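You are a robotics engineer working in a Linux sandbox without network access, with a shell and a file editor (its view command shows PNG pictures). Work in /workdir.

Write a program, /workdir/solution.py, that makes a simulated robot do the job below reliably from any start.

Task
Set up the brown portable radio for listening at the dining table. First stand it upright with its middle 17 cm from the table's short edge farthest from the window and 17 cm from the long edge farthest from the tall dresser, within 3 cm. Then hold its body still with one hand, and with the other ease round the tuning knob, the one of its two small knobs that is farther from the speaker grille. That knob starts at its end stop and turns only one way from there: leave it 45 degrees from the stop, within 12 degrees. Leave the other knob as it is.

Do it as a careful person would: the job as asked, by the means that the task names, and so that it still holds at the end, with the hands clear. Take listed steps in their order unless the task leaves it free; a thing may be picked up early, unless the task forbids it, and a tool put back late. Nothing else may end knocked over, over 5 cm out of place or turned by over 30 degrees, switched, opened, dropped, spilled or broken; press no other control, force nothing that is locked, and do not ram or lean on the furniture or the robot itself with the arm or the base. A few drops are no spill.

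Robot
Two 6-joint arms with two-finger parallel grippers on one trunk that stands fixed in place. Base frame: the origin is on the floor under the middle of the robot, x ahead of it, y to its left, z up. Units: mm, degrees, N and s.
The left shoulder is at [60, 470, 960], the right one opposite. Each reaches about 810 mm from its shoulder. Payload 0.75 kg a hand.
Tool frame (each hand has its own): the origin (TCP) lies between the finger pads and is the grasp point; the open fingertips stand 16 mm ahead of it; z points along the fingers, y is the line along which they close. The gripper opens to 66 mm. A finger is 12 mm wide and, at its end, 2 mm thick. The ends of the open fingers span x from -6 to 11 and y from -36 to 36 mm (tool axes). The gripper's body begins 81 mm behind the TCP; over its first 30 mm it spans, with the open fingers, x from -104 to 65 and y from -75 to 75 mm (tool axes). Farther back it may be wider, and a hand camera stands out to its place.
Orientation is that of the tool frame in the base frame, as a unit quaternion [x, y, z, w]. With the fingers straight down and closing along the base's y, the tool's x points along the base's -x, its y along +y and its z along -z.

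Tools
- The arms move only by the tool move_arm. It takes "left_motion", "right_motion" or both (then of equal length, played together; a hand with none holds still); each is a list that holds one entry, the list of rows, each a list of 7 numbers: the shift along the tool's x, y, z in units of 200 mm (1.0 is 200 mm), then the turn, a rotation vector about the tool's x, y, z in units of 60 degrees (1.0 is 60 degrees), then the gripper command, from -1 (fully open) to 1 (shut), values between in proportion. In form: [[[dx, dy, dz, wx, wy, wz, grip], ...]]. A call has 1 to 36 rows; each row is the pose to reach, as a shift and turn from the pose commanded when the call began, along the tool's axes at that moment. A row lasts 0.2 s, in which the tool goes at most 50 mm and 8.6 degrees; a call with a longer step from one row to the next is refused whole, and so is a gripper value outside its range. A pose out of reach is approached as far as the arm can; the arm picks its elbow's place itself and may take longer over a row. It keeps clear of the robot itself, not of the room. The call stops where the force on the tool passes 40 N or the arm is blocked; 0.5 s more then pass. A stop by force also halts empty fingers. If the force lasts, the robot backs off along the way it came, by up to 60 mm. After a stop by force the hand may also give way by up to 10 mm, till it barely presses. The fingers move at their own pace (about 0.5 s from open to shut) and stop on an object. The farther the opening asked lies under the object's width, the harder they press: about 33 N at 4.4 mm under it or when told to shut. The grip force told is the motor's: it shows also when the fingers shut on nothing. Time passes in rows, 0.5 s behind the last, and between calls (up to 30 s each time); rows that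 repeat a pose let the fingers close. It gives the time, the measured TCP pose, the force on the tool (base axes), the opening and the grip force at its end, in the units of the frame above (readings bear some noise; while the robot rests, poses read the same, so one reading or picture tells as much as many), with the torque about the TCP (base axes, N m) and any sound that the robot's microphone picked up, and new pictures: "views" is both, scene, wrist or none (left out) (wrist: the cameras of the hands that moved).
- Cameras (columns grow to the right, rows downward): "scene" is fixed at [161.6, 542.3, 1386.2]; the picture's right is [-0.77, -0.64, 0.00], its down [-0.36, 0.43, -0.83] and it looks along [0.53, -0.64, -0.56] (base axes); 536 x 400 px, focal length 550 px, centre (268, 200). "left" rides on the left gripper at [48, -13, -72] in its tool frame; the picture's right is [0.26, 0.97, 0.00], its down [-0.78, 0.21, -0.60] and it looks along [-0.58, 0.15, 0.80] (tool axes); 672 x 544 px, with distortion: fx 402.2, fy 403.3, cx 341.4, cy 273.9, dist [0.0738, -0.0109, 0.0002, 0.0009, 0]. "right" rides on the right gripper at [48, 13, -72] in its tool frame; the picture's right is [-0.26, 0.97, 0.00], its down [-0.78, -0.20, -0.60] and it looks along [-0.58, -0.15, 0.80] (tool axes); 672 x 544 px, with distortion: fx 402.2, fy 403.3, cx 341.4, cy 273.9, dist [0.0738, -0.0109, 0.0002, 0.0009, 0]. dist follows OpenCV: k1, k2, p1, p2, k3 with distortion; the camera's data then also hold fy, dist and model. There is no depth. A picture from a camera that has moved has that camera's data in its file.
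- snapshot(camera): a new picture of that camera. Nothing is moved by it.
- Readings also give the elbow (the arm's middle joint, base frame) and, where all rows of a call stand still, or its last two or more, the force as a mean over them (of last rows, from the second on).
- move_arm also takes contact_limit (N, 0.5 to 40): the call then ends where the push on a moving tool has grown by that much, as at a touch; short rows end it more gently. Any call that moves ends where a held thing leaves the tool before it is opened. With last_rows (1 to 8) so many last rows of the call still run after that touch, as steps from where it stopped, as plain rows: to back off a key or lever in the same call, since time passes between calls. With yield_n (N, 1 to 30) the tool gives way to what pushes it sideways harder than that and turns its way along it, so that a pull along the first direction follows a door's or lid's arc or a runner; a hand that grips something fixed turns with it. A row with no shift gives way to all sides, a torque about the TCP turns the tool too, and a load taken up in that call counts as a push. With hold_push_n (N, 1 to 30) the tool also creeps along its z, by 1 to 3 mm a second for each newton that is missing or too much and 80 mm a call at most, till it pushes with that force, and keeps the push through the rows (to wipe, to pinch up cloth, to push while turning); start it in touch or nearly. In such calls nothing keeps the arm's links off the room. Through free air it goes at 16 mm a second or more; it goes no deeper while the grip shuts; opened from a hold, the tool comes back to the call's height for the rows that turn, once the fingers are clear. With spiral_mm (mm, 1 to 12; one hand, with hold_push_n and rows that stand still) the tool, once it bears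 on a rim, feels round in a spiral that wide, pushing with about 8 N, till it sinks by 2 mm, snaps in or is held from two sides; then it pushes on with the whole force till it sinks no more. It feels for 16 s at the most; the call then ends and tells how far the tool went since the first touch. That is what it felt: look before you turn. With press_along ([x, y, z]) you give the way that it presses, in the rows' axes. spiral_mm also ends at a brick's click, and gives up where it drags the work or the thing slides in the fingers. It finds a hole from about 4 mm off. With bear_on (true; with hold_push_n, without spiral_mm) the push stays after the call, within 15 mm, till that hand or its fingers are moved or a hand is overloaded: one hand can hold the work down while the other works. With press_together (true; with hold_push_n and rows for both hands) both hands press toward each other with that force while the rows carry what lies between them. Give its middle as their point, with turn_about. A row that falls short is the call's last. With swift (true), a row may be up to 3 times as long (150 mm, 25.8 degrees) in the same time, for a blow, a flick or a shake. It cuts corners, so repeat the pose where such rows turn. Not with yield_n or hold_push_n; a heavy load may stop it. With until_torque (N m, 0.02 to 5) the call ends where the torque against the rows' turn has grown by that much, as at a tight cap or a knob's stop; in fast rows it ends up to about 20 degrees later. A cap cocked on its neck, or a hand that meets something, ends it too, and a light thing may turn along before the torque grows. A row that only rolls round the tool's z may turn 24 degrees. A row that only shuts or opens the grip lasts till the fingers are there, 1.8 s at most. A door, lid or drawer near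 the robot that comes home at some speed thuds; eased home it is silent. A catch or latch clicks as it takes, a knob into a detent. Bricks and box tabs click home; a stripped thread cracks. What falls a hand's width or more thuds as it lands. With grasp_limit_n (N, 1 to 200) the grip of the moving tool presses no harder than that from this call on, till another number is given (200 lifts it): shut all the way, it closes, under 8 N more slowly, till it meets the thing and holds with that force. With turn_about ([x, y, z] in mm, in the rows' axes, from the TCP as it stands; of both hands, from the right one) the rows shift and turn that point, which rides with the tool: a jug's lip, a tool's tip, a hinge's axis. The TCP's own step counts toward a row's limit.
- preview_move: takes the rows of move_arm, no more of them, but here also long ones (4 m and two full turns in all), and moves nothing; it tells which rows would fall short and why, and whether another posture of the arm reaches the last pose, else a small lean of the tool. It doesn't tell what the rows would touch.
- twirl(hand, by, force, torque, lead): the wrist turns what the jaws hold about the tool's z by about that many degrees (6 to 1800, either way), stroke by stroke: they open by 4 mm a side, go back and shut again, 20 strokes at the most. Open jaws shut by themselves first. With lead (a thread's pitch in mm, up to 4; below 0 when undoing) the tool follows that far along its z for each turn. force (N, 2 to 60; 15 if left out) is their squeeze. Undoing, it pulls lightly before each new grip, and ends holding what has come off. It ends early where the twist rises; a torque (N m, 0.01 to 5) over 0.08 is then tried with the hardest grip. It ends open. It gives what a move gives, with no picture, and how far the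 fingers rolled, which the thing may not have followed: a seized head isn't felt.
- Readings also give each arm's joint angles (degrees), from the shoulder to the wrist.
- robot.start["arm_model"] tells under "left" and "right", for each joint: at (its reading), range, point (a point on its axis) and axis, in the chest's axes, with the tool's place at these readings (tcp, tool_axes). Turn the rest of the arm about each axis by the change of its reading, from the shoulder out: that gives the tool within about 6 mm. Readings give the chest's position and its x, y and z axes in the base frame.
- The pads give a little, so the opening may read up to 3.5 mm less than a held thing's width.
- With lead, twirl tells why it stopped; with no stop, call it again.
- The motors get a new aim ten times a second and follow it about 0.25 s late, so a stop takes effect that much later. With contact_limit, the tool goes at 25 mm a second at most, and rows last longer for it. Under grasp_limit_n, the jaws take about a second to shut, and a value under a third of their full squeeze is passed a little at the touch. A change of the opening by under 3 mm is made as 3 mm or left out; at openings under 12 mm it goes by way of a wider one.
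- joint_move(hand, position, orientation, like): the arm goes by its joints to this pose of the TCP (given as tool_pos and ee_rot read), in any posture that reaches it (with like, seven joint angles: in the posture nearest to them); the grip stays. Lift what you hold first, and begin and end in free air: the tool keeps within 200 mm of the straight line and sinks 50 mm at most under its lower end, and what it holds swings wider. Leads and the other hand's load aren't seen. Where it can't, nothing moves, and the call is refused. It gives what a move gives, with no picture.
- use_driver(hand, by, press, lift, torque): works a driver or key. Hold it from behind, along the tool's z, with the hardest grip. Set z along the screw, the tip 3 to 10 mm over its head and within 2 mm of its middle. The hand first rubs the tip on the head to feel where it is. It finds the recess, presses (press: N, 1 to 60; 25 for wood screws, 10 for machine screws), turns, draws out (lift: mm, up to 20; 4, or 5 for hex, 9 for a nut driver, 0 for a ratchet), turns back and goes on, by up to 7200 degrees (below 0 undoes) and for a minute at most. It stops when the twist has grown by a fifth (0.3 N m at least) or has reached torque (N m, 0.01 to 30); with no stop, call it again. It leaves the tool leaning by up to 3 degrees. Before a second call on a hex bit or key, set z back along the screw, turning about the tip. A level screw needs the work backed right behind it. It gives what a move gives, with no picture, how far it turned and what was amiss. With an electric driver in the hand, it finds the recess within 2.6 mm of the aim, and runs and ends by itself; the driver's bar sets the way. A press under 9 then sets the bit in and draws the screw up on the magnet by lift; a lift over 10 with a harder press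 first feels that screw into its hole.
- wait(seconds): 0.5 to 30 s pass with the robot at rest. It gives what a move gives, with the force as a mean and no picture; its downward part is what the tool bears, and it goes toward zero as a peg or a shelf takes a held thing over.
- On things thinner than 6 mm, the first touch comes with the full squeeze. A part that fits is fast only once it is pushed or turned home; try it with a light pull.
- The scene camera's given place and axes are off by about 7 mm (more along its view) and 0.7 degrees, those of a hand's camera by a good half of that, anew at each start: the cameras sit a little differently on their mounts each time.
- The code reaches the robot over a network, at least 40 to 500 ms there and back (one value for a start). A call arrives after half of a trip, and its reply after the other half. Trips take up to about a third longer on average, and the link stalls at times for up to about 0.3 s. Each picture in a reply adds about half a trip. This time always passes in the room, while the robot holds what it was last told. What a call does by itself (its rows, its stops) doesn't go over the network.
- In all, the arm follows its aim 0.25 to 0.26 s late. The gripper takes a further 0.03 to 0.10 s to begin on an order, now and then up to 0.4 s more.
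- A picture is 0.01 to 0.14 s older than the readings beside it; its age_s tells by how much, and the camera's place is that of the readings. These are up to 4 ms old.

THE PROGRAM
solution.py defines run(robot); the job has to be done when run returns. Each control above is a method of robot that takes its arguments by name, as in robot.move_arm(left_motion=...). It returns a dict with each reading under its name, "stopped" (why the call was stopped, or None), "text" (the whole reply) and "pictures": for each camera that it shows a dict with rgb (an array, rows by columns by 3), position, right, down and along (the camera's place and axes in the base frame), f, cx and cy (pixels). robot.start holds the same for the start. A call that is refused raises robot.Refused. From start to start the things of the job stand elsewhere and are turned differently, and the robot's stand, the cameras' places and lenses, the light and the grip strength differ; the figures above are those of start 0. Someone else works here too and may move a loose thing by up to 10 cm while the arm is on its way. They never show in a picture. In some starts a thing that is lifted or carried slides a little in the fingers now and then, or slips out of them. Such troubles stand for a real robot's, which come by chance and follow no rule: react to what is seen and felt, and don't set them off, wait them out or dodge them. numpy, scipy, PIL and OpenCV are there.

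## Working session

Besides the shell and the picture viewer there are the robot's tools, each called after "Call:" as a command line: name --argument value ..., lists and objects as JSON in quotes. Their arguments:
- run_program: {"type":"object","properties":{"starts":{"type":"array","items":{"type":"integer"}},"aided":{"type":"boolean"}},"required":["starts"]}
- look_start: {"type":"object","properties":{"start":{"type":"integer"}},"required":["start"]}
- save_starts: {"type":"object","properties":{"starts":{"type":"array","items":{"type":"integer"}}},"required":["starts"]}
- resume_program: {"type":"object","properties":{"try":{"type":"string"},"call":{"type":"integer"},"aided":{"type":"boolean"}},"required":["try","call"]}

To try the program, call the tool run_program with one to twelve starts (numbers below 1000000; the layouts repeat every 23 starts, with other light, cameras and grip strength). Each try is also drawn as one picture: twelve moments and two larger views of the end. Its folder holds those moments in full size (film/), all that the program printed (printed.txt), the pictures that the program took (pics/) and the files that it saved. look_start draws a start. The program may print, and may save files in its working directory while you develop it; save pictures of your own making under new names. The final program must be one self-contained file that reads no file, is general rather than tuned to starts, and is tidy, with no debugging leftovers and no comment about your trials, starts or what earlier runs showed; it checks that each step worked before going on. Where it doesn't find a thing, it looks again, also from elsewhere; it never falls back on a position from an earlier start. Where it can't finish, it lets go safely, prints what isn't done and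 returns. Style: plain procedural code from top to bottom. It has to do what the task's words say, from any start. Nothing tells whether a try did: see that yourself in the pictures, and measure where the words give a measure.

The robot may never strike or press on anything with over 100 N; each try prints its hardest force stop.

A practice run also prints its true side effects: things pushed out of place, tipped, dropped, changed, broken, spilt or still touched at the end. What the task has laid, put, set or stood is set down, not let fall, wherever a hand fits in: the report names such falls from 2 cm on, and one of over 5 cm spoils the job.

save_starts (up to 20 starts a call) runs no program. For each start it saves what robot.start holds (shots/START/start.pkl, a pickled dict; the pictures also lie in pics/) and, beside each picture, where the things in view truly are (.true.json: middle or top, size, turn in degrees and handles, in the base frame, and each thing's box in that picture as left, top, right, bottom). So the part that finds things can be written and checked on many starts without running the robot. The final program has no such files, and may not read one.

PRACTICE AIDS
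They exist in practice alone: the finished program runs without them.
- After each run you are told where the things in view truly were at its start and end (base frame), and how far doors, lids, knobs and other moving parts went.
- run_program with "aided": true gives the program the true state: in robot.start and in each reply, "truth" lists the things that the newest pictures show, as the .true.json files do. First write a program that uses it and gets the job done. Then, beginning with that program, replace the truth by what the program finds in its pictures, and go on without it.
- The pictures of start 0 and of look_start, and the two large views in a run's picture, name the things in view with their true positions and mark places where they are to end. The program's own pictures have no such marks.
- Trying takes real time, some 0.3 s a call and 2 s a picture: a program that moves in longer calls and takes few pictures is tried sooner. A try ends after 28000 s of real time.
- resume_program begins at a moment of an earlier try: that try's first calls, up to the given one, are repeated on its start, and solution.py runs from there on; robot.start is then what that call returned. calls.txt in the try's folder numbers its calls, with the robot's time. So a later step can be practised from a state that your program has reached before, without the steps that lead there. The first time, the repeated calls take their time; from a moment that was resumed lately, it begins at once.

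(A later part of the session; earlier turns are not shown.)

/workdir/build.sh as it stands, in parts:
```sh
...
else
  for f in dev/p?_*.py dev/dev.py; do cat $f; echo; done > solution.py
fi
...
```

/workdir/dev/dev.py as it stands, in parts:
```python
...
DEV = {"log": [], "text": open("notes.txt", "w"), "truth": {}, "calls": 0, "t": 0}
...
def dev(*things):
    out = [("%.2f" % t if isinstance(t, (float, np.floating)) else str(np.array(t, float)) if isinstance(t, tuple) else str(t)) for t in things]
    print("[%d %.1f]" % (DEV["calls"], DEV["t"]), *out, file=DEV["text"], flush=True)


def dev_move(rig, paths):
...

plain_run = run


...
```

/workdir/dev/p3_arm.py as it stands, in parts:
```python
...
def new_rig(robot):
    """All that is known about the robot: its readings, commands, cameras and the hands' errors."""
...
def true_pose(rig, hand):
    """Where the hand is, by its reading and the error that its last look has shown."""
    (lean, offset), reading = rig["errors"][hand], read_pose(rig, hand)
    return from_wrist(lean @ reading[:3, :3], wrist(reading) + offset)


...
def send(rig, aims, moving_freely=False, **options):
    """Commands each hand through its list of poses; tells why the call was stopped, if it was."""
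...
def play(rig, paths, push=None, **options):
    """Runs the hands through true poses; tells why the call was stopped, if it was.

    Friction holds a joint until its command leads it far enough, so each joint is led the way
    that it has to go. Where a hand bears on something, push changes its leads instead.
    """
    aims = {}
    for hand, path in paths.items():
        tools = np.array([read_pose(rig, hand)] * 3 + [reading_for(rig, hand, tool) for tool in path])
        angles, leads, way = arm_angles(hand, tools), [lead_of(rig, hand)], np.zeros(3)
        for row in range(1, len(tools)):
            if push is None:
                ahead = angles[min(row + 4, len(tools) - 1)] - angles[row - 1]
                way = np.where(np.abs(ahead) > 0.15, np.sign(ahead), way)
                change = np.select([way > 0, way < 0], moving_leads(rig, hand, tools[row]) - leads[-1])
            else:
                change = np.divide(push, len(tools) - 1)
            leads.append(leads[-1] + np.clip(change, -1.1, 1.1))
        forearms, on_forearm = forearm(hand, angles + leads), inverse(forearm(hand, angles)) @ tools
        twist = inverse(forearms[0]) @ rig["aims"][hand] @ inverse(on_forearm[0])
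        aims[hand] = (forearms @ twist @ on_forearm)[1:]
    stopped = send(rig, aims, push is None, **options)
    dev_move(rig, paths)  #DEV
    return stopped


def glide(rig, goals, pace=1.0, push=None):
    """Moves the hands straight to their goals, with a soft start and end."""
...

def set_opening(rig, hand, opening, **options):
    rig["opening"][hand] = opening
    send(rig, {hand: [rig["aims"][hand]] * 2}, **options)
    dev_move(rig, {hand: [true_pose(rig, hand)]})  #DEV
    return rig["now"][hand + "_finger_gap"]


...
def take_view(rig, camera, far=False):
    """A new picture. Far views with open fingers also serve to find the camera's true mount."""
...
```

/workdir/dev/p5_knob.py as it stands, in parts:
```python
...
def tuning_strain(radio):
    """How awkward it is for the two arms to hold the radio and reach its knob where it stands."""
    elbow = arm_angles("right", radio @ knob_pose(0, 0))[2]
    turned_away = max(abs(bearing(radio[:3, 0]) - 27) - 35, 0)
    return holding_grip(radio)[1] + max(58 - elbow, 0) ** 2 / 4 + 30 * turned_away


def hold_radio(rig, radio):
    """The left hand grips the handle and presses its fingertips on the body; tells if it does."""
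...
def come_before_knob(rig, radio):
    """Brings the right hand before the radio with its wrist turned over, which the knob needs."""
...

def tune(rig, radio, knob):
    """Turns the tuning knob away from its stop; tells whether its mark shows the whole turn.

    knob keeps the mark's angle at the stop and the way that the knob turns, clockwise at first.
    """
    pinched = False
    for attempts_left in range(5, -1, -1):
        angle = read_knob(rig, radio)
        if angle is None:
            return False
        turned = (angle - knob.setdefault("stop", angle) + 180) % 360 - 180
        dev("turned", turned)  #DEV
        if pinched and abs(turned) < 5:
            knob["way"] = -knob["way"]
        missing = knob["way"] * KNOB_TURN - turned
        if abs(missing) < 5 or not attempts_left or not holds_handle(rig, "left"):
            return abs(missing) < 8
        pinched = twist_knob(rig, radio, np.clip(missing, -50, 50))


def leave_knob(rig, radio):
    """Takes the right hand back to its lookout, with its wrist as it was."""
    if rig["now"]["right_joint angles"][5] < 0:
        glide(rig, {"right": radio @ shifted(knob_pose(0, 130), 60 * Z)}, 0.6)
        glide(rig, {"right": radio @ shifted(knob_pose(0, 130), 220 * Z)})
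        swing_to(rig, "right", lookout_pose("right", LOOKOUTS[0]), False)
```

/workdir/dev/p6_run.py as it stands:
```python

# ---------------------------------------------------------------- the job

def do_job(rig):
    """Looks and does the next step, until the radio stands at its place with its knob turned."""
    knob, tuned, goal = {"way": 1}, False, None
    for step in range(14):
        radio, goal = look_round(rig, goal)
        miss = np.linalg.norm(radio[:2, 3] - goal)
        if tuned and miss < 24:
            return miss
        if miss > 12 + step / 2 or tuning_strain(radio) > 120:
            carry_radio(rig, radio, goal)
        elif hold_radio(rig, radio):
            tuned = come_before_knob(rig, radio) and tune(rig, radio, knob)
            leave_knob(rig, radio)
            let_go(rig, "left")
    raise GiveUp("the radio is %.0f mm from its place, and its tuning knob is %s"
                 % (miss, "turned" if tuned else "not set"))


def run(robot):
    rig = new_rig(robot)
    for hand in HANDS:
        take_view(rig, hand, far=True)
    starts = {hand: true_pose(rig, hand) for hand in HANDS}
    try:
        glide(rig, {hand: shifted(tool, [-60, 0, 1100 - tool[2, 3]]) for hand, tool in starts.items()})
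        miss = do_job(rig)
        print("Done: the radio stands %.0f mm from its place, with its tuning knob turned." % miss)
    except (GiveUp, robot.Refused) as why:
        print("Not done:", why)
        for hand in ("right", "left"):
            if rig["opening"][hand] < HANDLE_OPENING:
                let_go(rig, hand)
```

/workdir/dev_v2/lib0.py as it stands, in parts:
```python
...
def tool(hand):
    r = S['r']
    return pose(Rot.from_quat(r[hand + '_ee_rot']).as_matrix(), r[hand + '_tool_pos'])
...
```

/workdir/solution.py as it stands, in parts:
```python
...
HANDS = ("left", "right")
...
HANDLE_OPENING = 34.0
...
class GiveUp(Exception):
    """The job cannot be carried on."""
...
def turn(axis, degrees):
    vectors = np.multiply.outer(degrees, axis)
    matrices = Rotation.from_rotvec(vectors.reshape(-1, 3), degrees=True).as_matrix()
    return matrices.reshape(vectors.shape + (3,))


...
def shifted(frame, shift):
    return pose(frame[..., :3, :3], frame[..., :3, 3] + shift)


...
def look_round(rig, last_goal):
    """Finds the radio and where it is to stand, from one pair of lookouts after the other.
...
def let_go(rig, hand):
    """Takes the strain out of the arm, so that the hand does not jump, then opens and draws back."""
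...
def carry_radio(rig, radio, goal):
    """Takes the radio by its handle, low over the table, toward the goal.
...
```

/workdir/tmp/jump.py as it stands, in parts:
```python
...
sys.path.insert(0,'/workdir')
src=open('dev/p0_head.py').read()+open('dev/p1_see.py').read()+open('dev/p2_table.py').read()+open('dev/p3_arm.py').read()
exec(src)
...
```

```bash
cd /workdir && python3 - <<'E'
def sub(p,a,b):
    s=open(p).read(); assert a in s,(p,a); open(p,'w').write(s.replace(a,b))
sub('dev/p3_arm.py','''    stopped = send(rig, aims, push is None, **options)
    dev_move(rig, paths)  #DEV
    return stopped
''','''    return send(rig, aims, push is None, **options)
''')
sub('dev/p3_arm.py','''def set_opening(rig, hand, opening, **options):
    rig["opening"][hand] = opening
    send(rig, {hand: [rig["aims"][hand]] * 2}, **options)
''','''def set_opening(rig, hand, opening):
    """Opens or shuts the fingers and gives the gap that they come to."""
    rig["opening"][hand] = opening
    send(rig, {hand: [rig["aims"][hand]] * 2})
''')
sub('dev/dev.py','plain_run = run\n','''plain_run, plain_play = run, play


def play(rig, paths, push=None, **options):
    stopped = plain_play(rig, paths, push, **options)
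    dev_move(rig, paths)
    return stopped
''')
sub('dev/p5_knob.py','''def tune(rig, radio, knob):
    """Turns the tuning knob away from its stop; tells whether its mark shows the whole turn.

    knob keeps the mark's angle at the stop and the way that the knob turns, clockwise at first.
    """''','''def tune(rig, radio, knob):
    """Turns the tuning knob away from its stop; tells whether its mark shows the whole turn.

    knob keeps the mark's angle at the stop and the way that the knob turns. Clockwise is tried
    first, and the other way if the knob does not give.
    """''')
open('dev/p6_run.py','w').write('''
# ---------------------------------------------------------------- the job

def do_job(rig, done):
    """Looks and does the next step, until the radio stands at its place with its knob turned."""
    knob, goal = {"way": 1}, None
    for step in range(14):
        radio, goal = look_round(rig, goal)
        miss = np.linalg.norm(radio[:2, 3] - goal)
        done["placing"] = miss < (24 if done["tuning"] else 12 + step / 2)
        if all(done.values()):
            return miss
        if not done["placing"] or tuning_strain(radio) > 120:
            carry_radio(rig, radio, goal)
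        elif hold_radio(rig, radio):
            done["tuning"] = come_before_knob(rig, radio) and tune(rig, radio, knob)
            leave_knob(rig, radio)
            let_go(rig, "left")
    raise GiveUp("too many attempts have failed")


def run(robot):
    rig, done = new_rig(robot), {"placing": False, "tuning": False}
    try:
        for hand in HANDS:
            take_view(rig, hand, far=True)
        tools = {hand: true_pose(rig, hand) for hand in HANDS}
        glide(rig, {hand: shifted(tool, [-60, 0, 1100 - tool[2, 3]]) for hand, tool in tools.items()})
        miss = do_job(rig, done)
        print("Done: the radio stands %.0f mm from its place, with its tuning knob turned." % miss)
    except (GiveUp, robot.Refused) as why:
        left_undone = [step + " the radio" for step in done if not done[step]] or ["the last check"]
        print("Not done: %s, because %s" % (" and ".join(left_undone), why))
        for hand in ("right", "left"):
            if rig["opening"][hand] < HANDLE_OPENING:
                let_go(rig, hand)
''')
E
./build.sh final && awk 'length>104 {print FILENAME":"FNR": "length}' solution.py; sed -n '1,64p;725,960p' solution.py
```

```text
1105 solution.py
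"""Stand the radio near the table's corner, hold it, and turn its tuning knob by 45 degrees.

Lengths are in mm and angles in degrees. A pose is a 4 x 4 matrix. The radio's frame has its
origin on the table under its middle, x toward its back, y toward the grille's end and z up.
"""
import cv2
import numpy as np
from scipy.optimize import least_squares
from scipy.spatial.transform import Rotation

# The job.
FROM_EDGES = 170.0
KNOB_TURN = 45.0

# The room: the robot stands at the table's corner that is farthest from window and dresser.
TABLE_Z = 760.0
TABLE_RIM = 22.0  # how much of the top's side shows as wood from beyond the edge

# The radio.
BODY_LOW, BODY_HIGH = np.array([-43.5, -130.0, 8.5]), np.array([43.5, 130.0, 155.7])
BODY_ROUNDING = 21.0
FRONT_X = -43.8
GRILLE = (-44.8, -18.3, 112.9, 27.2, 137.1)  # x, then from and to in y and in z
DISPLAY = (-43.2, -108.5, -41.9, 98.8, 131.0)
TUNING_KNOB, VOLUME_KNOB = np.array([-57.3, -98.7, 56.0]), np.array([-57.3, -51.7, 56.0])  # faces
KNOB_RADIUS, KNOB_FOOT_RADIUS = 13.1, 12.8
HANDLE_Z, HANDLE_RADIUS, HANDLE_HALF = 183.0, 5.0, 68.0  # its straight part

# The robot.
HANDS = ("left", "right")
SIDE = {"left": 1, "right": -1}
SHOULDER = {hand: np.array([60.0, 470.0 * side, 960.0]) for hand, side in SIDE.items()}
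UPPER_ARM, FOREARM, HAND_LENGTH = 306.0, 300.0, 200.0
# The arm's swing, the shoulder's rise and the elbow's bend: N m a degree, and N m each way.
STIFFNESS = np.array([2.3, 2.4, 4.6])
FRICTION = np.array([[0.3, 3.9, 1.5], [-0.3, -2.0, -1.8]])
HOLDING_TORQUE = 7.0  # N m: the shoulder neither sinks under the radio nor trips the force stop
WIDE_OPEN = 66.0
# A finger's outline in tool axes, y counted outward from its pad: back, tip and inner edge.
FINGER = np.array([[14.2, 14.3, -14.0], [8.7, 1.8, 14.0], [8.7, 0.0, 14.0], [-1.1, 0.0, 14.0],
                   [-19.1, 5.1, -34.0]])

# How the work is done.
# The left hand's x, y and z, and how far it is turned inward and raised; the right one mirrors it.
LOOKOUTS = ((160, 220, 1150, 53, 16), (190, 140, 1170, 25, 20), (210, 300, 1170, 65, 10))
FINAL_YAWS = np.arange(0, 56, 2.5)  # the front toward the right arm, which turns the knob
GRIP_LEANS = np.array([(front, side) for front in range(0, 61, 5) for side in range(-10, 36, 5)])
HANDLE_IN_FINGERS = np.array([3.0, 0.0, -1.0])
HANDLE_OPENING = 34.0
KEEP_BACK = {"left": 0.19, "right": 0.3}  # mm along the handle for each degree of sideways lean
LIFT = 19.0
PRESSING_TORQUES = np.array([0.0, -7.0, 3.0])  # about 8 N down, beyond the friction
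HOLD_ASIDE, HOLD_Z = 40.0, 172.0  # the holding hand's place, with its fingertips on the body's top
KNOB_IN_FINGERS = np.array([4.0, 0.0, 9.0])
KNOB_OPENING = 39.0
KNOB_TORQUE = 0.6  # N m: more than this is taken for the stop

X, Y, Z = np.eye(3)
FINGERS_DOWN = np.diag([-1.0, 1.0, -1.0])
NO_ERROR = np.eye(3), np.zeros(3)


class GiveUp(Exception):
    """The job cannot be carried on."""
# ---------------------------------------------------------------- surveying the table

def lookout_pose(hand, lookout):
    ahead, aside, height, inward, raised = lookout
    axes = turn(Z, -inward * SIDE[hand]) @ turn(Y, -raised) @ FINGERS_DOWN
    return pose(axes, [ahead, aside * SIDE[hand], height])


def locate(views, fits):
    """The radio's pose that best agrees with where the cameras are, or None if they disagree."""
    def misses(guess):
        result = []
        for camera, fit in fits.items():
            seen, given = upright(guess, guess[2]) @ fit["camera"], views[camera]["camera"]
            place_spread, turn_spread = (14, 1) if camera == "scene" else (9, 3)
            result += [*(seen - given)[:2, 3] / place_spread,
                       rotation_vector(seen[:3, :3] @ given[:3, :3].T)[2] / turn_spread]
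        return result

    first = level(next(iter(fits.values()))["radio"])
    best = least_squares(misses, [*first[:2, 3], bearing(first[:3, 0])])
    return upright(best.x, best.x[2]) if np.abs(best.fun).max() < 4 else None


def find_goal(views, cameras, radio):
    """The place at the right distance from the table's two edges, or None if they are not clear."""
    usable = HANDS if set(HANDS) <= set(cameras) else cameras
    corner = find_corner([(views[camera], cameras[camera]) for camera in usable], radio)
    return None if corner is None else (corner @ [FROM_EDGES, FROM_EDGES, 0, 1])[:2]


def look_round(rig, last_goal):
    """Finds the radio and where it is to stand, from one pair of lookouts after the other.

    The table stays put, so the goal has to agree with the last look, which also serves if the
    table's edges show from no lookout.
    """
    rig["errors"], rig["opening"] = dict.fromkeys(HANDS, NO_ERROR), dict.fromkeys(HANDS, WIDE_OPEN)
    for number, lookout in enumerate(2 * LOOKOUTS):
        glide(rig, {hand: lookout_pose(hand, lookout) for hand in HANDS})
        views = {camera: take_view(rig, camera, far=True) for camera in ("scene",) + HANDS}
        fits = {camera: search_radio(view, 1.0 if camera == "scene" else 3.5)
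                for camera, view in views.items()}
        fits = {camera: fit for camera, fit in fits.items() if fit["sure"]}
        radio = locate(views, fits) if any(hand in fits for hand in HANDS) else None
        if radio is None:
            continue
        rig["watchers"] = {camera: radio @ fit["camera"] for camera, fit in fits.items()}
        goal = find_goal(views, rig["watchers"], radio)
        if last_goal is not None and (goal is None or np.linalg.norm(goal - last_goal) > 50):
            goal = last_goal if number >= len(LOOKOUTS) else None
        if goal is not None:
            for hand in set(HANDS) & set(fits):
                place_hand(rig, hand, views[hand], fits[hand], radio)
            return radio, goal
    raise GiveUp("the radio and the table's corner were not both found")


def watch(rig, busy, radio):
    """The radio's pose as a camera that has stood still sees it, or None if none sees it.

    One picture tells distances poorly, so the radio is taken to be at its expected height.
    """
    for camera in sorted(set(rig["watchers"]) - {busy}):
        view = take_view(rig, camera)
        view["camera"] = rig["watchers"][camera]
        fit = refind_radio(view, radio)
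        if not fit["sure"]:
            fit = search_radio(view, 1.0)
        if fit["sure"]:
            seen, expected = middle(fit["radio"]), middle(radio)
            ray = seen - view["camera"][:3, 3]
            return shifted(fit["radio"], ray * (expected[2] - seen[2]) / ray[2])
    return None


def has_moved(rig, busy, radio):
    seen = watch(rig, busy, radio)
    return seen is not None and np.any(np.greater(apart(level(seen), radio), (9, 5)))


def hangs_askew(rig, busy, radio):
    seen = watch(rig, busy, radio)
    return seen is not None and seen[2, 2] < np.cos(np.radians(8))


# ---------------------------------------------------------------- taking the radio by its handle

def handle_grip(hand, forward, sideways):
    """The tool's pose on the middle of the handle, leaning in from the front and from the side.

    Slanted fingers bear nearer their tips, so they keep back a little for the radio to hang level.
    """
    side = SIDE[hand]
    axes = turn(Y, -forward) @ turn(X, -sideways * side) @ turn(Z, -90 * side) @ FINGERS_DOWN
    on_handle = HANDLE_Z * Z + np.multiply.outer(KEEP_BACK[hand] * sideways * side, Y)
    return pose(axes, on_handle - axes @ HANDLE_IN_FINGERS)


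def looking_pose(rig, hand, radio, grip):
    """An easy pose, turned little from the grip, in which the hand's camera sees the radio's front."""
    mount, choices = rig["mounts"][hand]["mount"], []
    ray = grip[:3, :3] @ mount[:3, :3] @ unit(np.array([0, -0.25, 1]))
    for aside in range(5, 61, 5):
        eye = turn(Z, -aside * SIDE[hand]) @ [-230, 0, 340]
        wanted = unit([-43, -10, 100] - eye)
        axes = turn(unit(np.cross(ray, wanted)), np.degrees(np.arccos(ray @ wanted))) @ grip[:3, :3]
        tool = radio @ pose(axes, eye - axes @ mount[:3, 3])
        choices.append((strain(hand, tool) + abs(aside - 35), aside, tool))
    return min(choices)[2]


def reach_handle(rig, hand, radio, grip):
    """Takes a close look at the radio and brings the open fingers round its handle.

    Gives False, with the hand clear of it, if the radio is no longer where it was.
    """
    if not reach(rig, {hand: looking_pose(rig, hand, radio, grip)}, within=25):
        return False
    if not sight_radio(rig, hand, radio, far=True):
        return False
    rig["opening"][hand] = HANDLE_OPENING
    hover = ahead_of(radio @ grip, -45)
    if (reach(rig, {hand: shifted(hover, 25 * Z)}, within=25) and reach(rig, {hand: hover}, 0.5, 4)
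            and not has_moved(rig, hand, radio)
            and reach(rig, {hand: shifted(radio @ grip, 1.5 * Z)}, 0.3, 2.5, 3)
            and not has_moved(rig, hand, radio)):
        return True
    let_go(rig, hand)
    return False


def let_go(rig, hand):
    """Takes the strain out of the arm, so that the hand does not jump, then opens and draws back."""
    bear(rig, hand, np.zeros(3))
    set_opening(rig, hand, HANDLE_OPENING)
    clear = shifted(ahead_of(true_pose(rig, hand), -55), 4 * Z)
    glide(rig, {hand: clear}, 0.4)
    glide(rig, {hand: shifted(clear, [-30, 0, 60])})


# ---------------------------------------------------------------- carrying the radio

def swing_costs(starts, ends):
    """What it costs to carry the radio from each start to each end, by hand and grip.

    Under the radio's weight the shoulder cannot draw the arm in, so the wrist has to keep its
    distance from the shoulder: the radio comes nearer by turning round the wrist.
    """
    costs = []
    for hand in HANDS:
        tools = [poses[:, None] @ handle_grip(hand, *GRIP_LEANS.T) for poses in (starts, ends)]
        radii = [np.linalg.norm((wrist(t) - SHOULDER[hand])[..., :2], axis=-1) for t in tools]
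        costs.append(np.maximum(strain(hand, tools[0])[:, None], strain(hand, tools[1]))
                     + 4 * np.abs(radii[0][:, None] - radii[1]) + np.abs(GRIP_LEANS) @ [0.5, 0.5])
    return np.stack(costs, 2)


def plan_carry(radio, goal):
    """The hand, its grip and where it sets the radio down: at the goal, or else on the way."""
    ends = upright(goal, FINAL_YAWS)
    liking = 0.7 * np.abs(FINAL_YAWS - 22) + [tuning_strain(end) for end in ends]
    costs = swing_costs(radio[None], ends)[0] + liking[:, None, None]
    if costs.min() > 125:
        ways = grid(np.arange(-20, 101, 20), np.arange(-100, 101, 20), np.arange(-20, 51, 10))
        ways = ways[np.abs(ways[:, 1]) < ways[:, 0] + 21]
        halts = upright(goal + ways[:, :2], ways[:, 2])
        onward = (swing_costs(halts, ends).min((2, 3)) + liking).min(1)
        first = swing_costs(radio[None], halts)[0] + onward[:, None, None]
        if first.min() < costs.min():
            ends, costs = halts, first
    end, hand, grip = np.unravel_index(np.argmin(costs), costs.shape)
    if costs.min() > 450:
        raise GiveUp("the radio's handle is out of reach")
    return HANDS[hand], handle_grip(HANDS[hand], *GRIP_LEANS[grip]), ends[end]


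def holds_handle(rig, hand):
    return 4 < rig["now"][hand + "_finger_gap"] < 18


def lower_radio(rig, hand, held):
    """Lowers the radio in short steps until it touches the table or all but does."""
    if not holds_handle(rig, hand):
        rig["now"] = rig["robot"].wait(seconds=0.5)
    for _ in range(7):
        above = true_pose(rig, hand)[2, 3] - held[2, 3]
        if above < 3 or arm_torques(rig, hand)[2] > 0.4 or not holds_handle(rig, hand):
            return
        if hoist(rig, hand, shifted(held, (above - 4) * Z), HOLDING_TORQUE - 1):
            return


def carry_radio(rig, radio, goal):
    """Takes the radio by its handle, low over the table, toward the goal.

    If it slips, hangs askew or touches the table on the way, it is set down where it is.
    """
    hand, grip, end = plan_carry(radio, goal)
    if not reach_handle(rig, hand, radio, grip):
        return
    set_opening(rig, hand, 0.0)
    grip = inverse(radio) @ true_pose(rig, hand)
    legs = int(np.ceil(np.max(np.divide(apart(radio, end), (25, 8)))))
    stations = [(0, 4), (0, 10), (0, LIFT - 3)] + [(leg / legs, LIFT) for leg in range(legs + 1)]
    place = radio
    for share, height in stations:
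        if not holds_handle(rig, hand):
            break
        place = between(radio, end, share)
        if hoist(rig, hand, shifted(place @ grip, height * Z)):
            break
        if share > 0 and (arm_torques(rig, hand)[2] > 0.8
                          or hangs_askew(rig, hand, true_pose(rig, hand) @ inverse(grip))):
            break
    lower_radio(rig, hand, place @ grip)
    let_go(rig, hand)


# ---------------------------------------------------------------- holding the radio

def holding_grip(radio):
    """The easiest grip in which the left hand holds the radio still, and its strain."""
    leans = np.arange(20, 51, 5)
    grips = shifted(handle_grip("left", 0, leans), HOLD_ASIDE * Y)
    strains = strain("left", radio @ grips) + leans / 2
    return grips[np.argmin(strains)], strains.min()


def tuning_strain(radio):
    """How awkward it is for the two arms to hold the radio and reach its knob where it stands."""
    elbow = arm_angles("right", radio @ knob_pose(0, 0))[2]
    turned_away = max(abs(bearing(radio[:3, 0]) - 27) - 35, 0)
    return holding_grip(radio)[1] + max(58 - elbow, 0) ** 2 / 4 + 30 * turned_away
```

```bash
cd /workdir && grep -n "legs" dev/*.py | head -20 && cat build.sh
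```

```text
dev/p4_place.py:213:    legs = int(np.ceil(np.max(np.divide(apart(radio, end), (25, 8)))))
dev/p4_place.py:214:    stations = [(0, 4), (0, 10), (0, LIFT - 3)] + [(leg / legs, LIFT) for leg in range(legs + 1)]
#!/bin/bash
# build.sh [final]
cd /workdir
if [ "$1" = final ]; then
  for f in dev/p?_*.py; do cat $f; echo; done | grep -v '#DEV' | sed -e 's/"robot"\].Refused as why:/"robot"].Refused:/' | python3 -c "import sys; print(sys.stdin.read().rstrip())" > solution.py
else
  for f in dev/p?_*.py dev/dev.py; do cat $f; echo; done > solution.py
fi
python3 -m py_compile solution.py && wc -l solution.py
```

```bash
cd /workdir && sed -n 1,420p solution.py
```

```text
"""Stand the radio near the table's corner, hold it, and turn its tuning knob by 45 degrees.

Lengths are in mm and angles in degrees. A pose is a 4 x 4 matrix. The radio's frame has its
origin on the table under its middle, x toward its back, y toward the grille's end and z up.
"""
import cv2
import numpy as np
from scipy.optimize import least_squares
from scipy.spatial.transform import Rotation

# The job.
FROM_EDGES = 170.0
KNOB_TURN = 45.0

# The room: the robot stands at the table's corner that is farthest from window and dresser.
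TABLE_Z = 760.0
TABLE_RIM = 22.0  # how much of the top's side shows as wood from beyond the edge

# The radio.
BODY_LOW, BODY_HIGH = np.array([-43.5, -130.0, 8.5]), np.array([43.5, 130.0, 155.7])
BODY_ROUNDING = 21.0
FRONT_X = -43.8
GRILLE = (-44.8, -18.3, 112.9, 27.2, 137.1)  # x, then from and to in y and in z
DISPLAY = (-43.2, -108.5, -41.9, 98.8, 131.0)
TUNING_KNOB, VOLUME_KNOB = np.array([-57.3, -98.7, 56.0]), np.array([-57.3, -51.7, 56.0])  # faces
KNOB_RADIUS, KNOB_FOOT_RADIUS = 13.1, 12.8
HANDLE_Z, HANDLE_RADIUS, HANDLE_HALF = 183.0, 5.0, 68.0  # its straight part

# The robot.
HANDS = ("left", "right")
SIDE = {"left": 1, "right": -1}
SHOULDER = {hand: np.array([60.0, 470.0 * side, 960.0]) for hand, side in SIDE.items()}
UPPER_ARM, FOREARM, HAND_LENGTH = 306.0, 300.0, 200.0
# The arm's swing, the shoulder's rise and the elbow's bend: N m a degree, and N m each way.
STIFFNESS = np.array([2.3, 2.4, 4.6])
FRICTION = np.array([[0.3, 3.9, 1.5], [-0.3, -2.0, -1.8]])
HOLDING_TORQUE = 7.0  # N m: the shoulder neither sinks under the radio nor trips the force stop
WIDE_OPEN = 66.0
# A finger's outline in tool axes, y counted outward from its pad: back, tip and inner edge.
FINGER = np.array([[14.2, 14.3, -14.0], [8.7, 1.8, 14.0], [8.7, 0.0, 14.0], [-1.1, 0.0, 14.0],
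                   [-19.1, 5.1, -34.0]])

# How the work is done.
# The left hand's x, y and z, and how far it is turned inward and raised; the right one mirrors it.
LOOKOUTS = ((160, 220, 1150, 53, 16), (190, 140, 1170, 25, 20), (210, 300, 1170, 65, 10))
FINAL_YAWS = np.arange(0, 56, 2.5)  # the front toward the right arm, which turns the knob
GRIP_LEANS = np.array([(front, side) for front in range(0, 61, 5) for side in range(-10, 36, 5)])
HANDLE_IN_FINGERS = np.array([3.0, 0.0, -1.0])
HANDLE_OPENING = 34.0
KEEP_BACK = {"left": 0.19, "right": 0.3}  # mm along the handle for each degree of sideways lean
LIFT = 19.0
PRESSING_TORQUES = np.array([0.0, -7.0, 3.0])  # about 8 N down, beyond the friction
HOLD_ASIDE, HOLD_Z = 40.0, 172.0  # the holding hand's place, with its fingertips on the body's top
KNOB_IN_FINGERS = np.array([4.0, 0.0, 9.0])
KNOB_OPENING = 39.0
KNOB_TORQUE = 0.6  # N m: more than this is taken for the stop

X, Y, Z = np.eye(3)
FINGERS_DOWN = np.diag([-1.0, 1.0, -1.0])
NO_ERROR = np.eye(3), np.zeros(3)


class GiveUp(Exception):
    """The job cannot be carried on."""


# ---------------------------------------------------------------- geometry

def unit(v):
    return v / np.linalg.norm(v, axis=-1, keepdims=True)


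def turn(axis, degrees):
    vectors = np.multiply.outer(degrees, axis)
    matrices = Rotation.from_rotvec(vectors.reshape(-1, 3), degrees=True).as_matrix()
    return matrices.reshape(vectors.shape + (3,))


def pose(axes, place):
    place = np.asarray(place, float)
    result = np.zeros(np.broadcast_shapes(np.shape(axes)[:-2], place.shape[:-1]) + (4, 4))
    result[..., :3, :3], result[..., :3, 3], result[..., 3, 3] = axes, place, 1.0
    return result


def inverse(frame):
    return np.linalg.inv(frame)


def carry_points(frame, points):
    return points @ np.swapaxes(frame[..., :3, :3], -1, -2) + frame[..., None, :3, 3]


def rotation_vector(axes):
    return Rotation.from_matrix(axes).as_rotvec(degrees=True)


def bearing(v):
    return np.degrees(np.arctan2(v[1], v[0]))


def upright(place, yaw):
    """The pose of a thing that stands on the table, or the poses of many."""
    return pose(turn(Z, yaw), np.insert(np.asarray(place, float)[..., :2], 2, TABLE_Z, -1))


def grid(*ranges):
    return np.stack(np.meshgrid(*ranges, indexing="ij"), -1).reshape(-1, len(ranges))


def segment(start, end, count, margin=0.08):
    """Points along a straight line, and its direction at each."""
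    start, end = np.array(start, float), np.array(end, float)
    points = start + np.linspace(margin, 1 - margin, count)[:, None] * (end - start)
    return points, np.tile(unit(end - start), (count, 1))


def shifted(frame, shift):
    return pose(frame[..., :3, :3], frame[..., :3, 3] + shift)


def ahead_of(tool, distance):
    return shifted(tool, distance * tool[:3, 2])


def between(start, end, share):
    swing = rotation_vector(end[:3, :3] @ start[:3, :3].T)
    return pose(turn(swing, share) @ start[:3, :3], start[:3, 3] + share * (end[:3, 3] - start[:3, 3]))


def apart(one, other):
    """The distance and the angle between two poses."""
    step = inverse(one) @ other
    return np.linalg.norm(step[:3, 3]), np.linalg.norm(rotation_vector(step[:3, :3]))


# ---------------------------------------------------------------- pictures

def make_view(picture):
    """An undistorted picture with its camera's pose and the cues that the searches use."""
    lens = np.array([[picture["f"], 0, picture["cx"] - 0.5],
                     [0, picture.get("fy", picture["f"]), picture["cy"] - 0.5], [0, 0, 1]])
    distortion = np.array(picture.get("dist", np.zeros(5)), float)
    rgb = np.ascontiguousarray(picture["rgb"][..., :3]).astype(np.float32)
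    free = cv2.undistort(np.ones(rgb.shape[:2], np.float32), lens, distortion) > 0.99
    free = cv2.erode(free.astype(np.uint8), np.ones((7, 7), np.uint8), borderValue=0)
    rgb = cv2.GaussianBlur(cv2.undistort(rgb, lens, distortion), (0, 0), 0.7)
    brown = (rgb[..., 0] - rgb[..., 2]) / (rgb.sum(2) + 30)
    light = np.log(rgb + 15)
    axes = Rotation.from_matrix(np.array([picture[k] for k in ("right", "down", "along")]).T)
    return {"lens": lens, "camera": pose(axes.as_matrix(), picture["position"]), "free": free,
            "brown": brown, "light": light, "wood": light[..., 0] + 2 * brown,
            "cues": np.dstack([3 * brown, light])}


def project(view, camera, points):
    """Pixels of points, for one camera pose or many, given in the points' frame."""
    local = (points - camera[..., None, :3, 3]) @ camera[..., :3, :3]
    flat = local[..., :2] / np.maximum(local[..., 2:], 1.0)
    flat[local[..., 2] < 5] = -9.0
    return flat * np.diag(view["lens"])[:2] + view["lens"][:2, 2]


def sample(image, pixels):
    """The picture's values between its pixels; zero outside it."""
    flat = pixels.reshape(-1, pixels.shape[-2], 2).astype(np.float32)
    parts = [cv2.remap(image, flat[i:i + 30000], None, cv2.INTER_LINEAR)
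             for i in range(0, len(flat), 30000)]
    return np.concatenate(parts).reshape(pixels.shape[:-1] + image.shape[2:])


def edge_normals(view, camera, points, along, outward):
    pixels = project(view, camera, points)
    tangent = project(view, camera, points + 0.1 * along) - pixels
    normal = unit(tangent[:, ::-1] * [-1, 1] + 1e-9)
    side = ((project(view, camera, points + 0.1 * outward) - pixels) * normal).sum(1)
    return pixels, normal * np.where(side < 0, -1, 1)[:, None]


def steps_across(image, pixels, normal, reach):
    """How much the picture rises across each point of an outline, at offsets up to reach."""
    offsets = np.arange(-np.ceil(reach) - 1.5, np.ceil(reach) + 1.6, 0.5)
    lines = pixels[:, None] + offsets[:, None] * normal[:, None]
    beside = 1.5 * (normal[:, ::-1] * [-1, 1])[:, None]
    profile = sum(sample(image, lines + k * beside) for k in (-1, 0, 1)) / 3
    return offsets[2:-2], profile[:, 4:] - profile[:, :-4]


def strongest(offsets, steps, reach):
    """Offset and height of the best step on each line; near ones are preferred."""
    best = np.clip(np.argmax(steps * np.exp(-0.5 * (offsets / reach) ** 2), 1), 1, len(offsets) - 2)
    before, peak, after = (steps[np.arange(len(best)), best + k] for k in (-1, 0, 1))
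    fine = np.clip(0.5 * (before - after) / np.minimum(before - 2 * peak + after, -1e-6), -1, 1)
    return offsets[best] + 0.5 * fine, peak


def improve_camera(view, camera, expected, spread, points, normal, miss, weight):
    """One least-squares step that brings an outline onto its edges.

    spread tells how far the camera may be turned (3) and shifted (3) from the expected pose.
    """
    rays = points - camera[:3, 3]
    local = rays @ camera[:3, :3]
    pull = normal * np.diag(view["lens"])[:2] / np.maximum(local[:, 2:], 1.0)
    pull = np.c_[pull, -(pull * local[:, :2]).sum(1) / np.maximum(local[:, 2], 1.0)]
    pull = pull @ camera[:3, :3].T
    slope = -np.c_[np.radians(np.cross(rays, pull)), pull]
    away = np.r_[rotation_vector(camera[:3, :3] @ expected[:3, :3].T), camera[:3, 3] - expected[:3, 3]]
    stiffness = 1 / np.square(spread)
    step = np.linalg.solve(slope.T * weight @ slope + np.diag(stiffness),
                           slope.T @ (weight * miss) - stiffness * away)
    turned = Rotation.from_rotvec(step[:3], degrees=True).as_matrix() @ camera[:3, :3]
    return pose(turned, camera[:3, 3] + step[3:])


# ---------------------------------------------------------------- the fingers in a hand's picture

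def finger_corners(side, gap):
    return (FINGER + [0, gap / 2, 0]) * [1, side, 1]


def finger_outline(gap):
    parts = []
    for side in (1, -1):
        corners = finger_corners(side, gap)
        for a, b, count, out in ((1, 0, 14, (1, side, 0)), (2, 3, 8, (0, -side, 1)),
                                 (3, 4, 16, (-1, -side, 0))):
            parts.append((*segment(corners[a], corners[b], count), np.tile(out, (count, 1))))
    return [np.vstack(part) for part in zip(*parts)]


def fit_mount(view, cues, nominal):
    """Where the camera sits on its hand, from where the grey fingers show in its mean picture."""
    points, along, outward = finger_outline(WIDE_OPEN)
    _, normal = edge_normals(view, nominal, points, along, outward)
    shifts = grid(np.arange(-11, 11.1), np.arange(-11, 11.1), np.arange(-18, 18.1, 2))
    shifts = shifts @ nominal[:3, :3].T
    pixels = project(view, pose(nominal[:3, :3], nominal[:3, 3] + shifts), points)
    brown = cv2.GaussianBlur(cues[..., 0], (0, 0), 1.5)
    contrast = sample(brown, pixels + 4 * normal) - sample(brown, pixels - 4 * normal)
    mount = pose(nominal[:3, :3], nominal[:3, 3] + shifts[np.argmax(np.tanh(contrast / 0.2).sum(1))])
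    for reach in (6, 4, 3, 3):
        pixels, normal = edge_normals(view, mount, points, along, outward)
        offsets, steps = steps_across(cues, pixels, normal, reach)
        miss, height = strongest(offsets, np.linalg.norm(steps, axis=2), reach)
        weight = np.minimum(height / 0.3, 1) / (1 + (3 * miss / reach) ** 2) ** 2 / 4
        mount = improve_camera(view, mount, nominal, [0.25] * 3 + [4] * 3, points, normal, miss, weight)
    return mount, np.mean((height > 0.1) & (np.abs(miss) < 2))


def hide_fingers(view, mount, gap):
    hidden = np.zeros_like(view["free"])
    for side in (1, -1):
        back, tip, corner, heel, inner = project(view, mount, finger_corners(side, gap))
        shape = [tip + 900 * unit(back - tip), tip, corner, heel, heel + 900 * unit(inner - heel)]
        cv2.fillPoly(hidden, [np.array(shape).astype(np.int32)], 1)
    view["free"][cv2.dilate(hidden, np.ones((11, 11), np.uint8)) > 0] = 0


# ---------------------------------------------------------------- finding the radio

def rims(centres, along, radius, eye):
    """The two lines where a round bar ends as seen from eye: points, directions and normals."""
    toward = eye - centres
    toward -= (toward * along).sum(1, keepdims=True) * along
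    near = np.minimum(radius / np.linalg.norm(toward, axis=1, keepdims=True), 1)
    across = np.cross(along, unit(toward)) * np.sqrt(1 - near ** 2)
    normal = np.vstack([near * unit(toward) + across, near * unit(toward) - across])
    return np.tile(centres, (2, 1)) + radius * normal, np.tile(along, (2, 1)), normal


def radio_outline(eye):
    """The radio's edges that show from eye: points, directions, outward sides, and whether
    each parts something grey from the brown front."""
    parts = []

    def add(points, along, outward, on_front, shows):
        outward = np.broadcast_to(outward, points.shape)
        parts.append((points[shows], along[shows], outward[shows], np.full(shows.sum(), on_front)))

    def facing(points):
        return -unit(eye - points)[:, 0]

    for (x, y0, y1, z0, z1), count in ((GRILLE, 14), (DISPLAY, 8)):
        for a, b, out in (((y0, z0), (y1, z0), -Z), ((y0, z1), (y1, z1), Z),
                          ((y0, z0), (y0, z1), -Y), ((y1, z0), (y1, z1), Y)):
            points, along = segment((x, *a), (x, *b), count)
            points[(eye - points) @ out > 0, 0] = FRONT_X
            add(points, along, out, True, facing(points) > 0.15)
    spokes = turn(X, np.arange(0, 360, 18)) @ Y
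    for knob in (TUNING_KNOB, VOLUME_KNOB):
        foot = np.array([FRONT_X, *knob[1:]]) + KNOB_FOOT_RADIUS * spokes
        foot_shows = ((eye - foot) * spokes).sum(1, keepdims=True) > 0
        points = np.where(foot_shows, foot, knob + KNOB_RADIUS * spokes)
        add(points, np.cross(X, spokes), spokes, True, facing(points) > 0.15)
    low, high = BODY_LOW + BODY_ROUNDING, BODY_HIGH - BODY_ROUNDING
    for axis, count in ((0, 5), (1, 18), (2, 10)):
        for signs in ((-1, -1), (-1, 1), (1, -1), (1, 1)):
            signs = np.insert(signs, axis, 0)
            ends = np.where(signs > 0, high, low), np.where(signs < 0, low, high)
            points, along, normal = rims(*segment(*ends, count, 0.03), BODY_ROUNDING, eye)
            add(points, along, normal, False, (normal * signs >= 0).all(1))
    bar = segment((0, -HANDLE_HALF, HANDLE_Z), (0, HANDLE_HALF, HANDLE_Z), 14, 0.02)
    points, along, normal = rims(*bar, HANDLE_RADIUS, eye)
    add(points, along, normal, False, (normal[:, 2] > 0) & (eye[2] > BODY_HIGH[2]))
    return [np.concatenate(part) for part in zip(*parts)]


def follow_outline(view, camera, expected, spread, reaches):
    """Refines a camera pose in the radio's frame; also counts the front's edges that agree."""
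    for reach in reaches:
        points, along, outward, on_front = radio_outline(camera[:3, 3])
        pixels, normal = edge_normals(view, camera, points, along, outward)
        shows = sample(view["free"], pixels) > 0
        offsets, steps = steps_across(view["cues"], pixels, normal, reach)
        steps = np.where(on_front[:, None], 1.5 * steps[..., 0] + 0.2 * steps[..., 1],
                         0.6 * np.linalg.norm(steps, axis=2))
        miss, height = strongest(offsets, steps, reach)
        found = shows & (height > 0.06)
        weight = found * np.minimum(height / 0.2, 1) * np.where(on_front, 1, 0.5)
        weight *= 1 / (1 + (2.5 * miss / reach) ** 2) ** 2 / max(1.5, reach / 3) ** 2
        camera = improve_camera(view, camera, expected, spread, points, normal, miss, weight)
    agreeing = np.sum(found & on_front & (np.abs(miss) < 0.6 * reach))
    return {"camera": camera, "edges": agreeing, "share": agreeing / max(np.sum(shows & on_front), 1)}


def front_likeness(view, cameras):
    """For many camera poses, how well the picture shows grey grille and knobs on a brown front."""
    grey = [grid([-44], np.linspace(-8, 103, 6), np.linspace(38, 127, 5))]
    grey += [knob + 6 * grid([1], [-1, 0, 1], [-1, 0, 1]) for knob in (TUNING_KNOB, VOLUME_KNOB)]
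    brown = [grid([-43], [-29], np.linspace(30, 135, 10)), grid([-43], np.linspace(-112, -40, 9), [85]),
             grid([-43], [-75], [40, 56, 70]), grid([-41], [-120, 122], np.linspace(30, 135, 7)),
             grid([-41], np.linspace(-105, 105, 9), [20, 146])]
    points = np.vstack(grey + brown)
    label = np.where(np.arange(len(points)) < len(np.vstack(grey)), -1.0, 1.0)
    soft = np.clip(cv2.GaussianBlur(view["brown"], (0, 0), 1.5), 0.03, 0.33)
    scores = []
    for batch in np.array_split(cameras, len(cameras) // 4000 + 1):
        pixels = project(view, batch, points)
        shows = sample(view["free"], pixels).astype(np.float32)
        count = shows.sum(1, keepdims=True) + 1e-6
        seen, wanted = (shows * (v - (shows * v).sum(1, keepdims=True) / count)
                        for v in (sample(soft, pixels), label))
        spread = np.sqrt(((seen ** 2).sum(1) + 0.1) * ((wanted ** 2).sum(1) + 1))
        match = (seen * wanted).sum(1) / spread
        ahead = unit(batch[:, :3, 3] - [-43, 0, 80])[:, 0] < -0.15
        scores.append(match * (count[:, 0] / len(points)) ** 0.3 * ahead)
    return np.concatenate(scores)


def best_of(view, cameras, tilt_spread, tries):
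    """Refines the likeliest of the camera poses; gives the radio's pose as this camera sees it."""
    scores = front_likeness(view, cameras)
    marks = project(view, cameras, np.array([TUNING_KNOB, [-44, 110, 135], [-44, -18, 28]]))
    best = None
    for _ in range(tries):
        pick = np.argmax(scores)
        size = view["lens"][0, 0] / np.linalg.norm(cameras[pick, :3, 3] - [-43, 0, 80])
        scores[np.linalg.norm(marks - marks[pick], axis=2).max(1) < 12 * size] = -1
        level = view["camera"].copy()
        level[:3, :3] = turn(Z, bearing(cameras[pick, :3, 0]) - bearing(level[:3, 0])) @ level[:3, :3]
        level[:3, 3] = *cameras[pick, :2, 3], view["camera"][2, 3] - TABLE_Z
        fit = follow_outline(view, cameras[pick], level, [tilt_spread] * 2 + [30, 300, 300, 12],
                             np.maximum(size * np.array([12, 12, 9, 6, 4, 3, 2, 1.3, 1.3]), 2.5))
        if best is None or fit["edges"] * fit["share"] > best["edges"] * best["share"]:
            best = fit
        if best["edges"] >= 70 and best["share"] > 0.85:
            break
    best["radio"] = view["camera"] @ inverse(best["camera"])
    best["sure"] = best["edges"] >= (45 if size < 1.5 else 30) and best["share"] > 0.65
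    return best


def search_radio(view, tilt_spread):
    """Looks for the radio all over the near part of the table."""
    places = grid(np.arange(280, 800, 10), np.arange(-330, 420, 10), np.arange(-72, 73, 12))
    radios = pose(turn(Z, places[:, 2]), np.c_[places[:, :2], np.full(len(places), TABLE_Z)])
    return best_of(view, inverse(radios) @ view["camera"], tilt_spread, 10)


def refind_radio(view, radio):
    """Looks for the radio about where it was, allowing for the hand's unknown lean."""
    camera = inverse(radio) @ view["camera"]
    changes = grid(np.arange(-9, 9.1), np.arange(-9, 9.1), [-6, -3, 0, 3, 6], [-0.08, 0, 0.08])
    leans = Rotation.from_rotvec(changes[:, :3], degrees=True).as_matrix()
    places = camera[:3, 3] + changes[:, 3:] * (camera[:3, 3] - [-43, -30, 80])
    return best_of(view, pose(camera[:3, :3] @ leans, places), 3.5, 6)



# ---------------------------------------------------------------- finding the table's corner

def table_top(view, camera, radio, points):
    """How much like wood the picture is at points of the table's plane, and whether they show."""
    shows = view["free"].copy()
    box = carry_points(radio, grid([-65, 50], [-137, 137], [0, HANDLE_Z + 10]))
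    hull = cv2.convexHull(project(view, camera, box).clip(-5000, 5000).astype(np.int32))
    cv2.fillConvexPoly(shows, hull, 0)
    pixels = project(view, camera, points.reshape(-1, 3)).reshape(points.shape[:-1] + (2,))
    return sample(view["wood"], pixels), sample(shows, pixels).astype(np.float32)


def corner_search(sights, radio):
    """The corner that best parts wood from floor. Its x and y axes run along the table's edges."""
    cell = 5.0
    ticks = np.arange(-560, 400, cell)
    plane = np.c_[grid(ticks, ticks), np.zeros(len(ticks) ** 2)]
    best = (-np.inf, None)
    for yaw in np.arange(-75, -14, 2.5):
        frame = upright(radio[:3, 3], yaw)
        points = carry_points(frame, plane).reshape(len(ticks), len(ticks), 3)
        edges = np.zeros((2,) + points.shape[:2])
        for view, camera in sights:
            wood, shows = table_top(view, camera, radio, points)
            for k, (w, s) in enumerate(((wood, shows), (wood.T, shows.T))):
                inside, outside = (np.median([np.roll(w, -n * way, 1) for n in (1, 2, 3, 5, 7)], 0)
                                   for way in (1, -1))
                step = np.tanh((inside - outside) / 0.5) * s * np.roll(s, 5, 1) * np.roll(s, -5, 1)
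                total = np.cumsum(step[::-1], 0)[::-1]
                total[:-90] -= total[90:]
```

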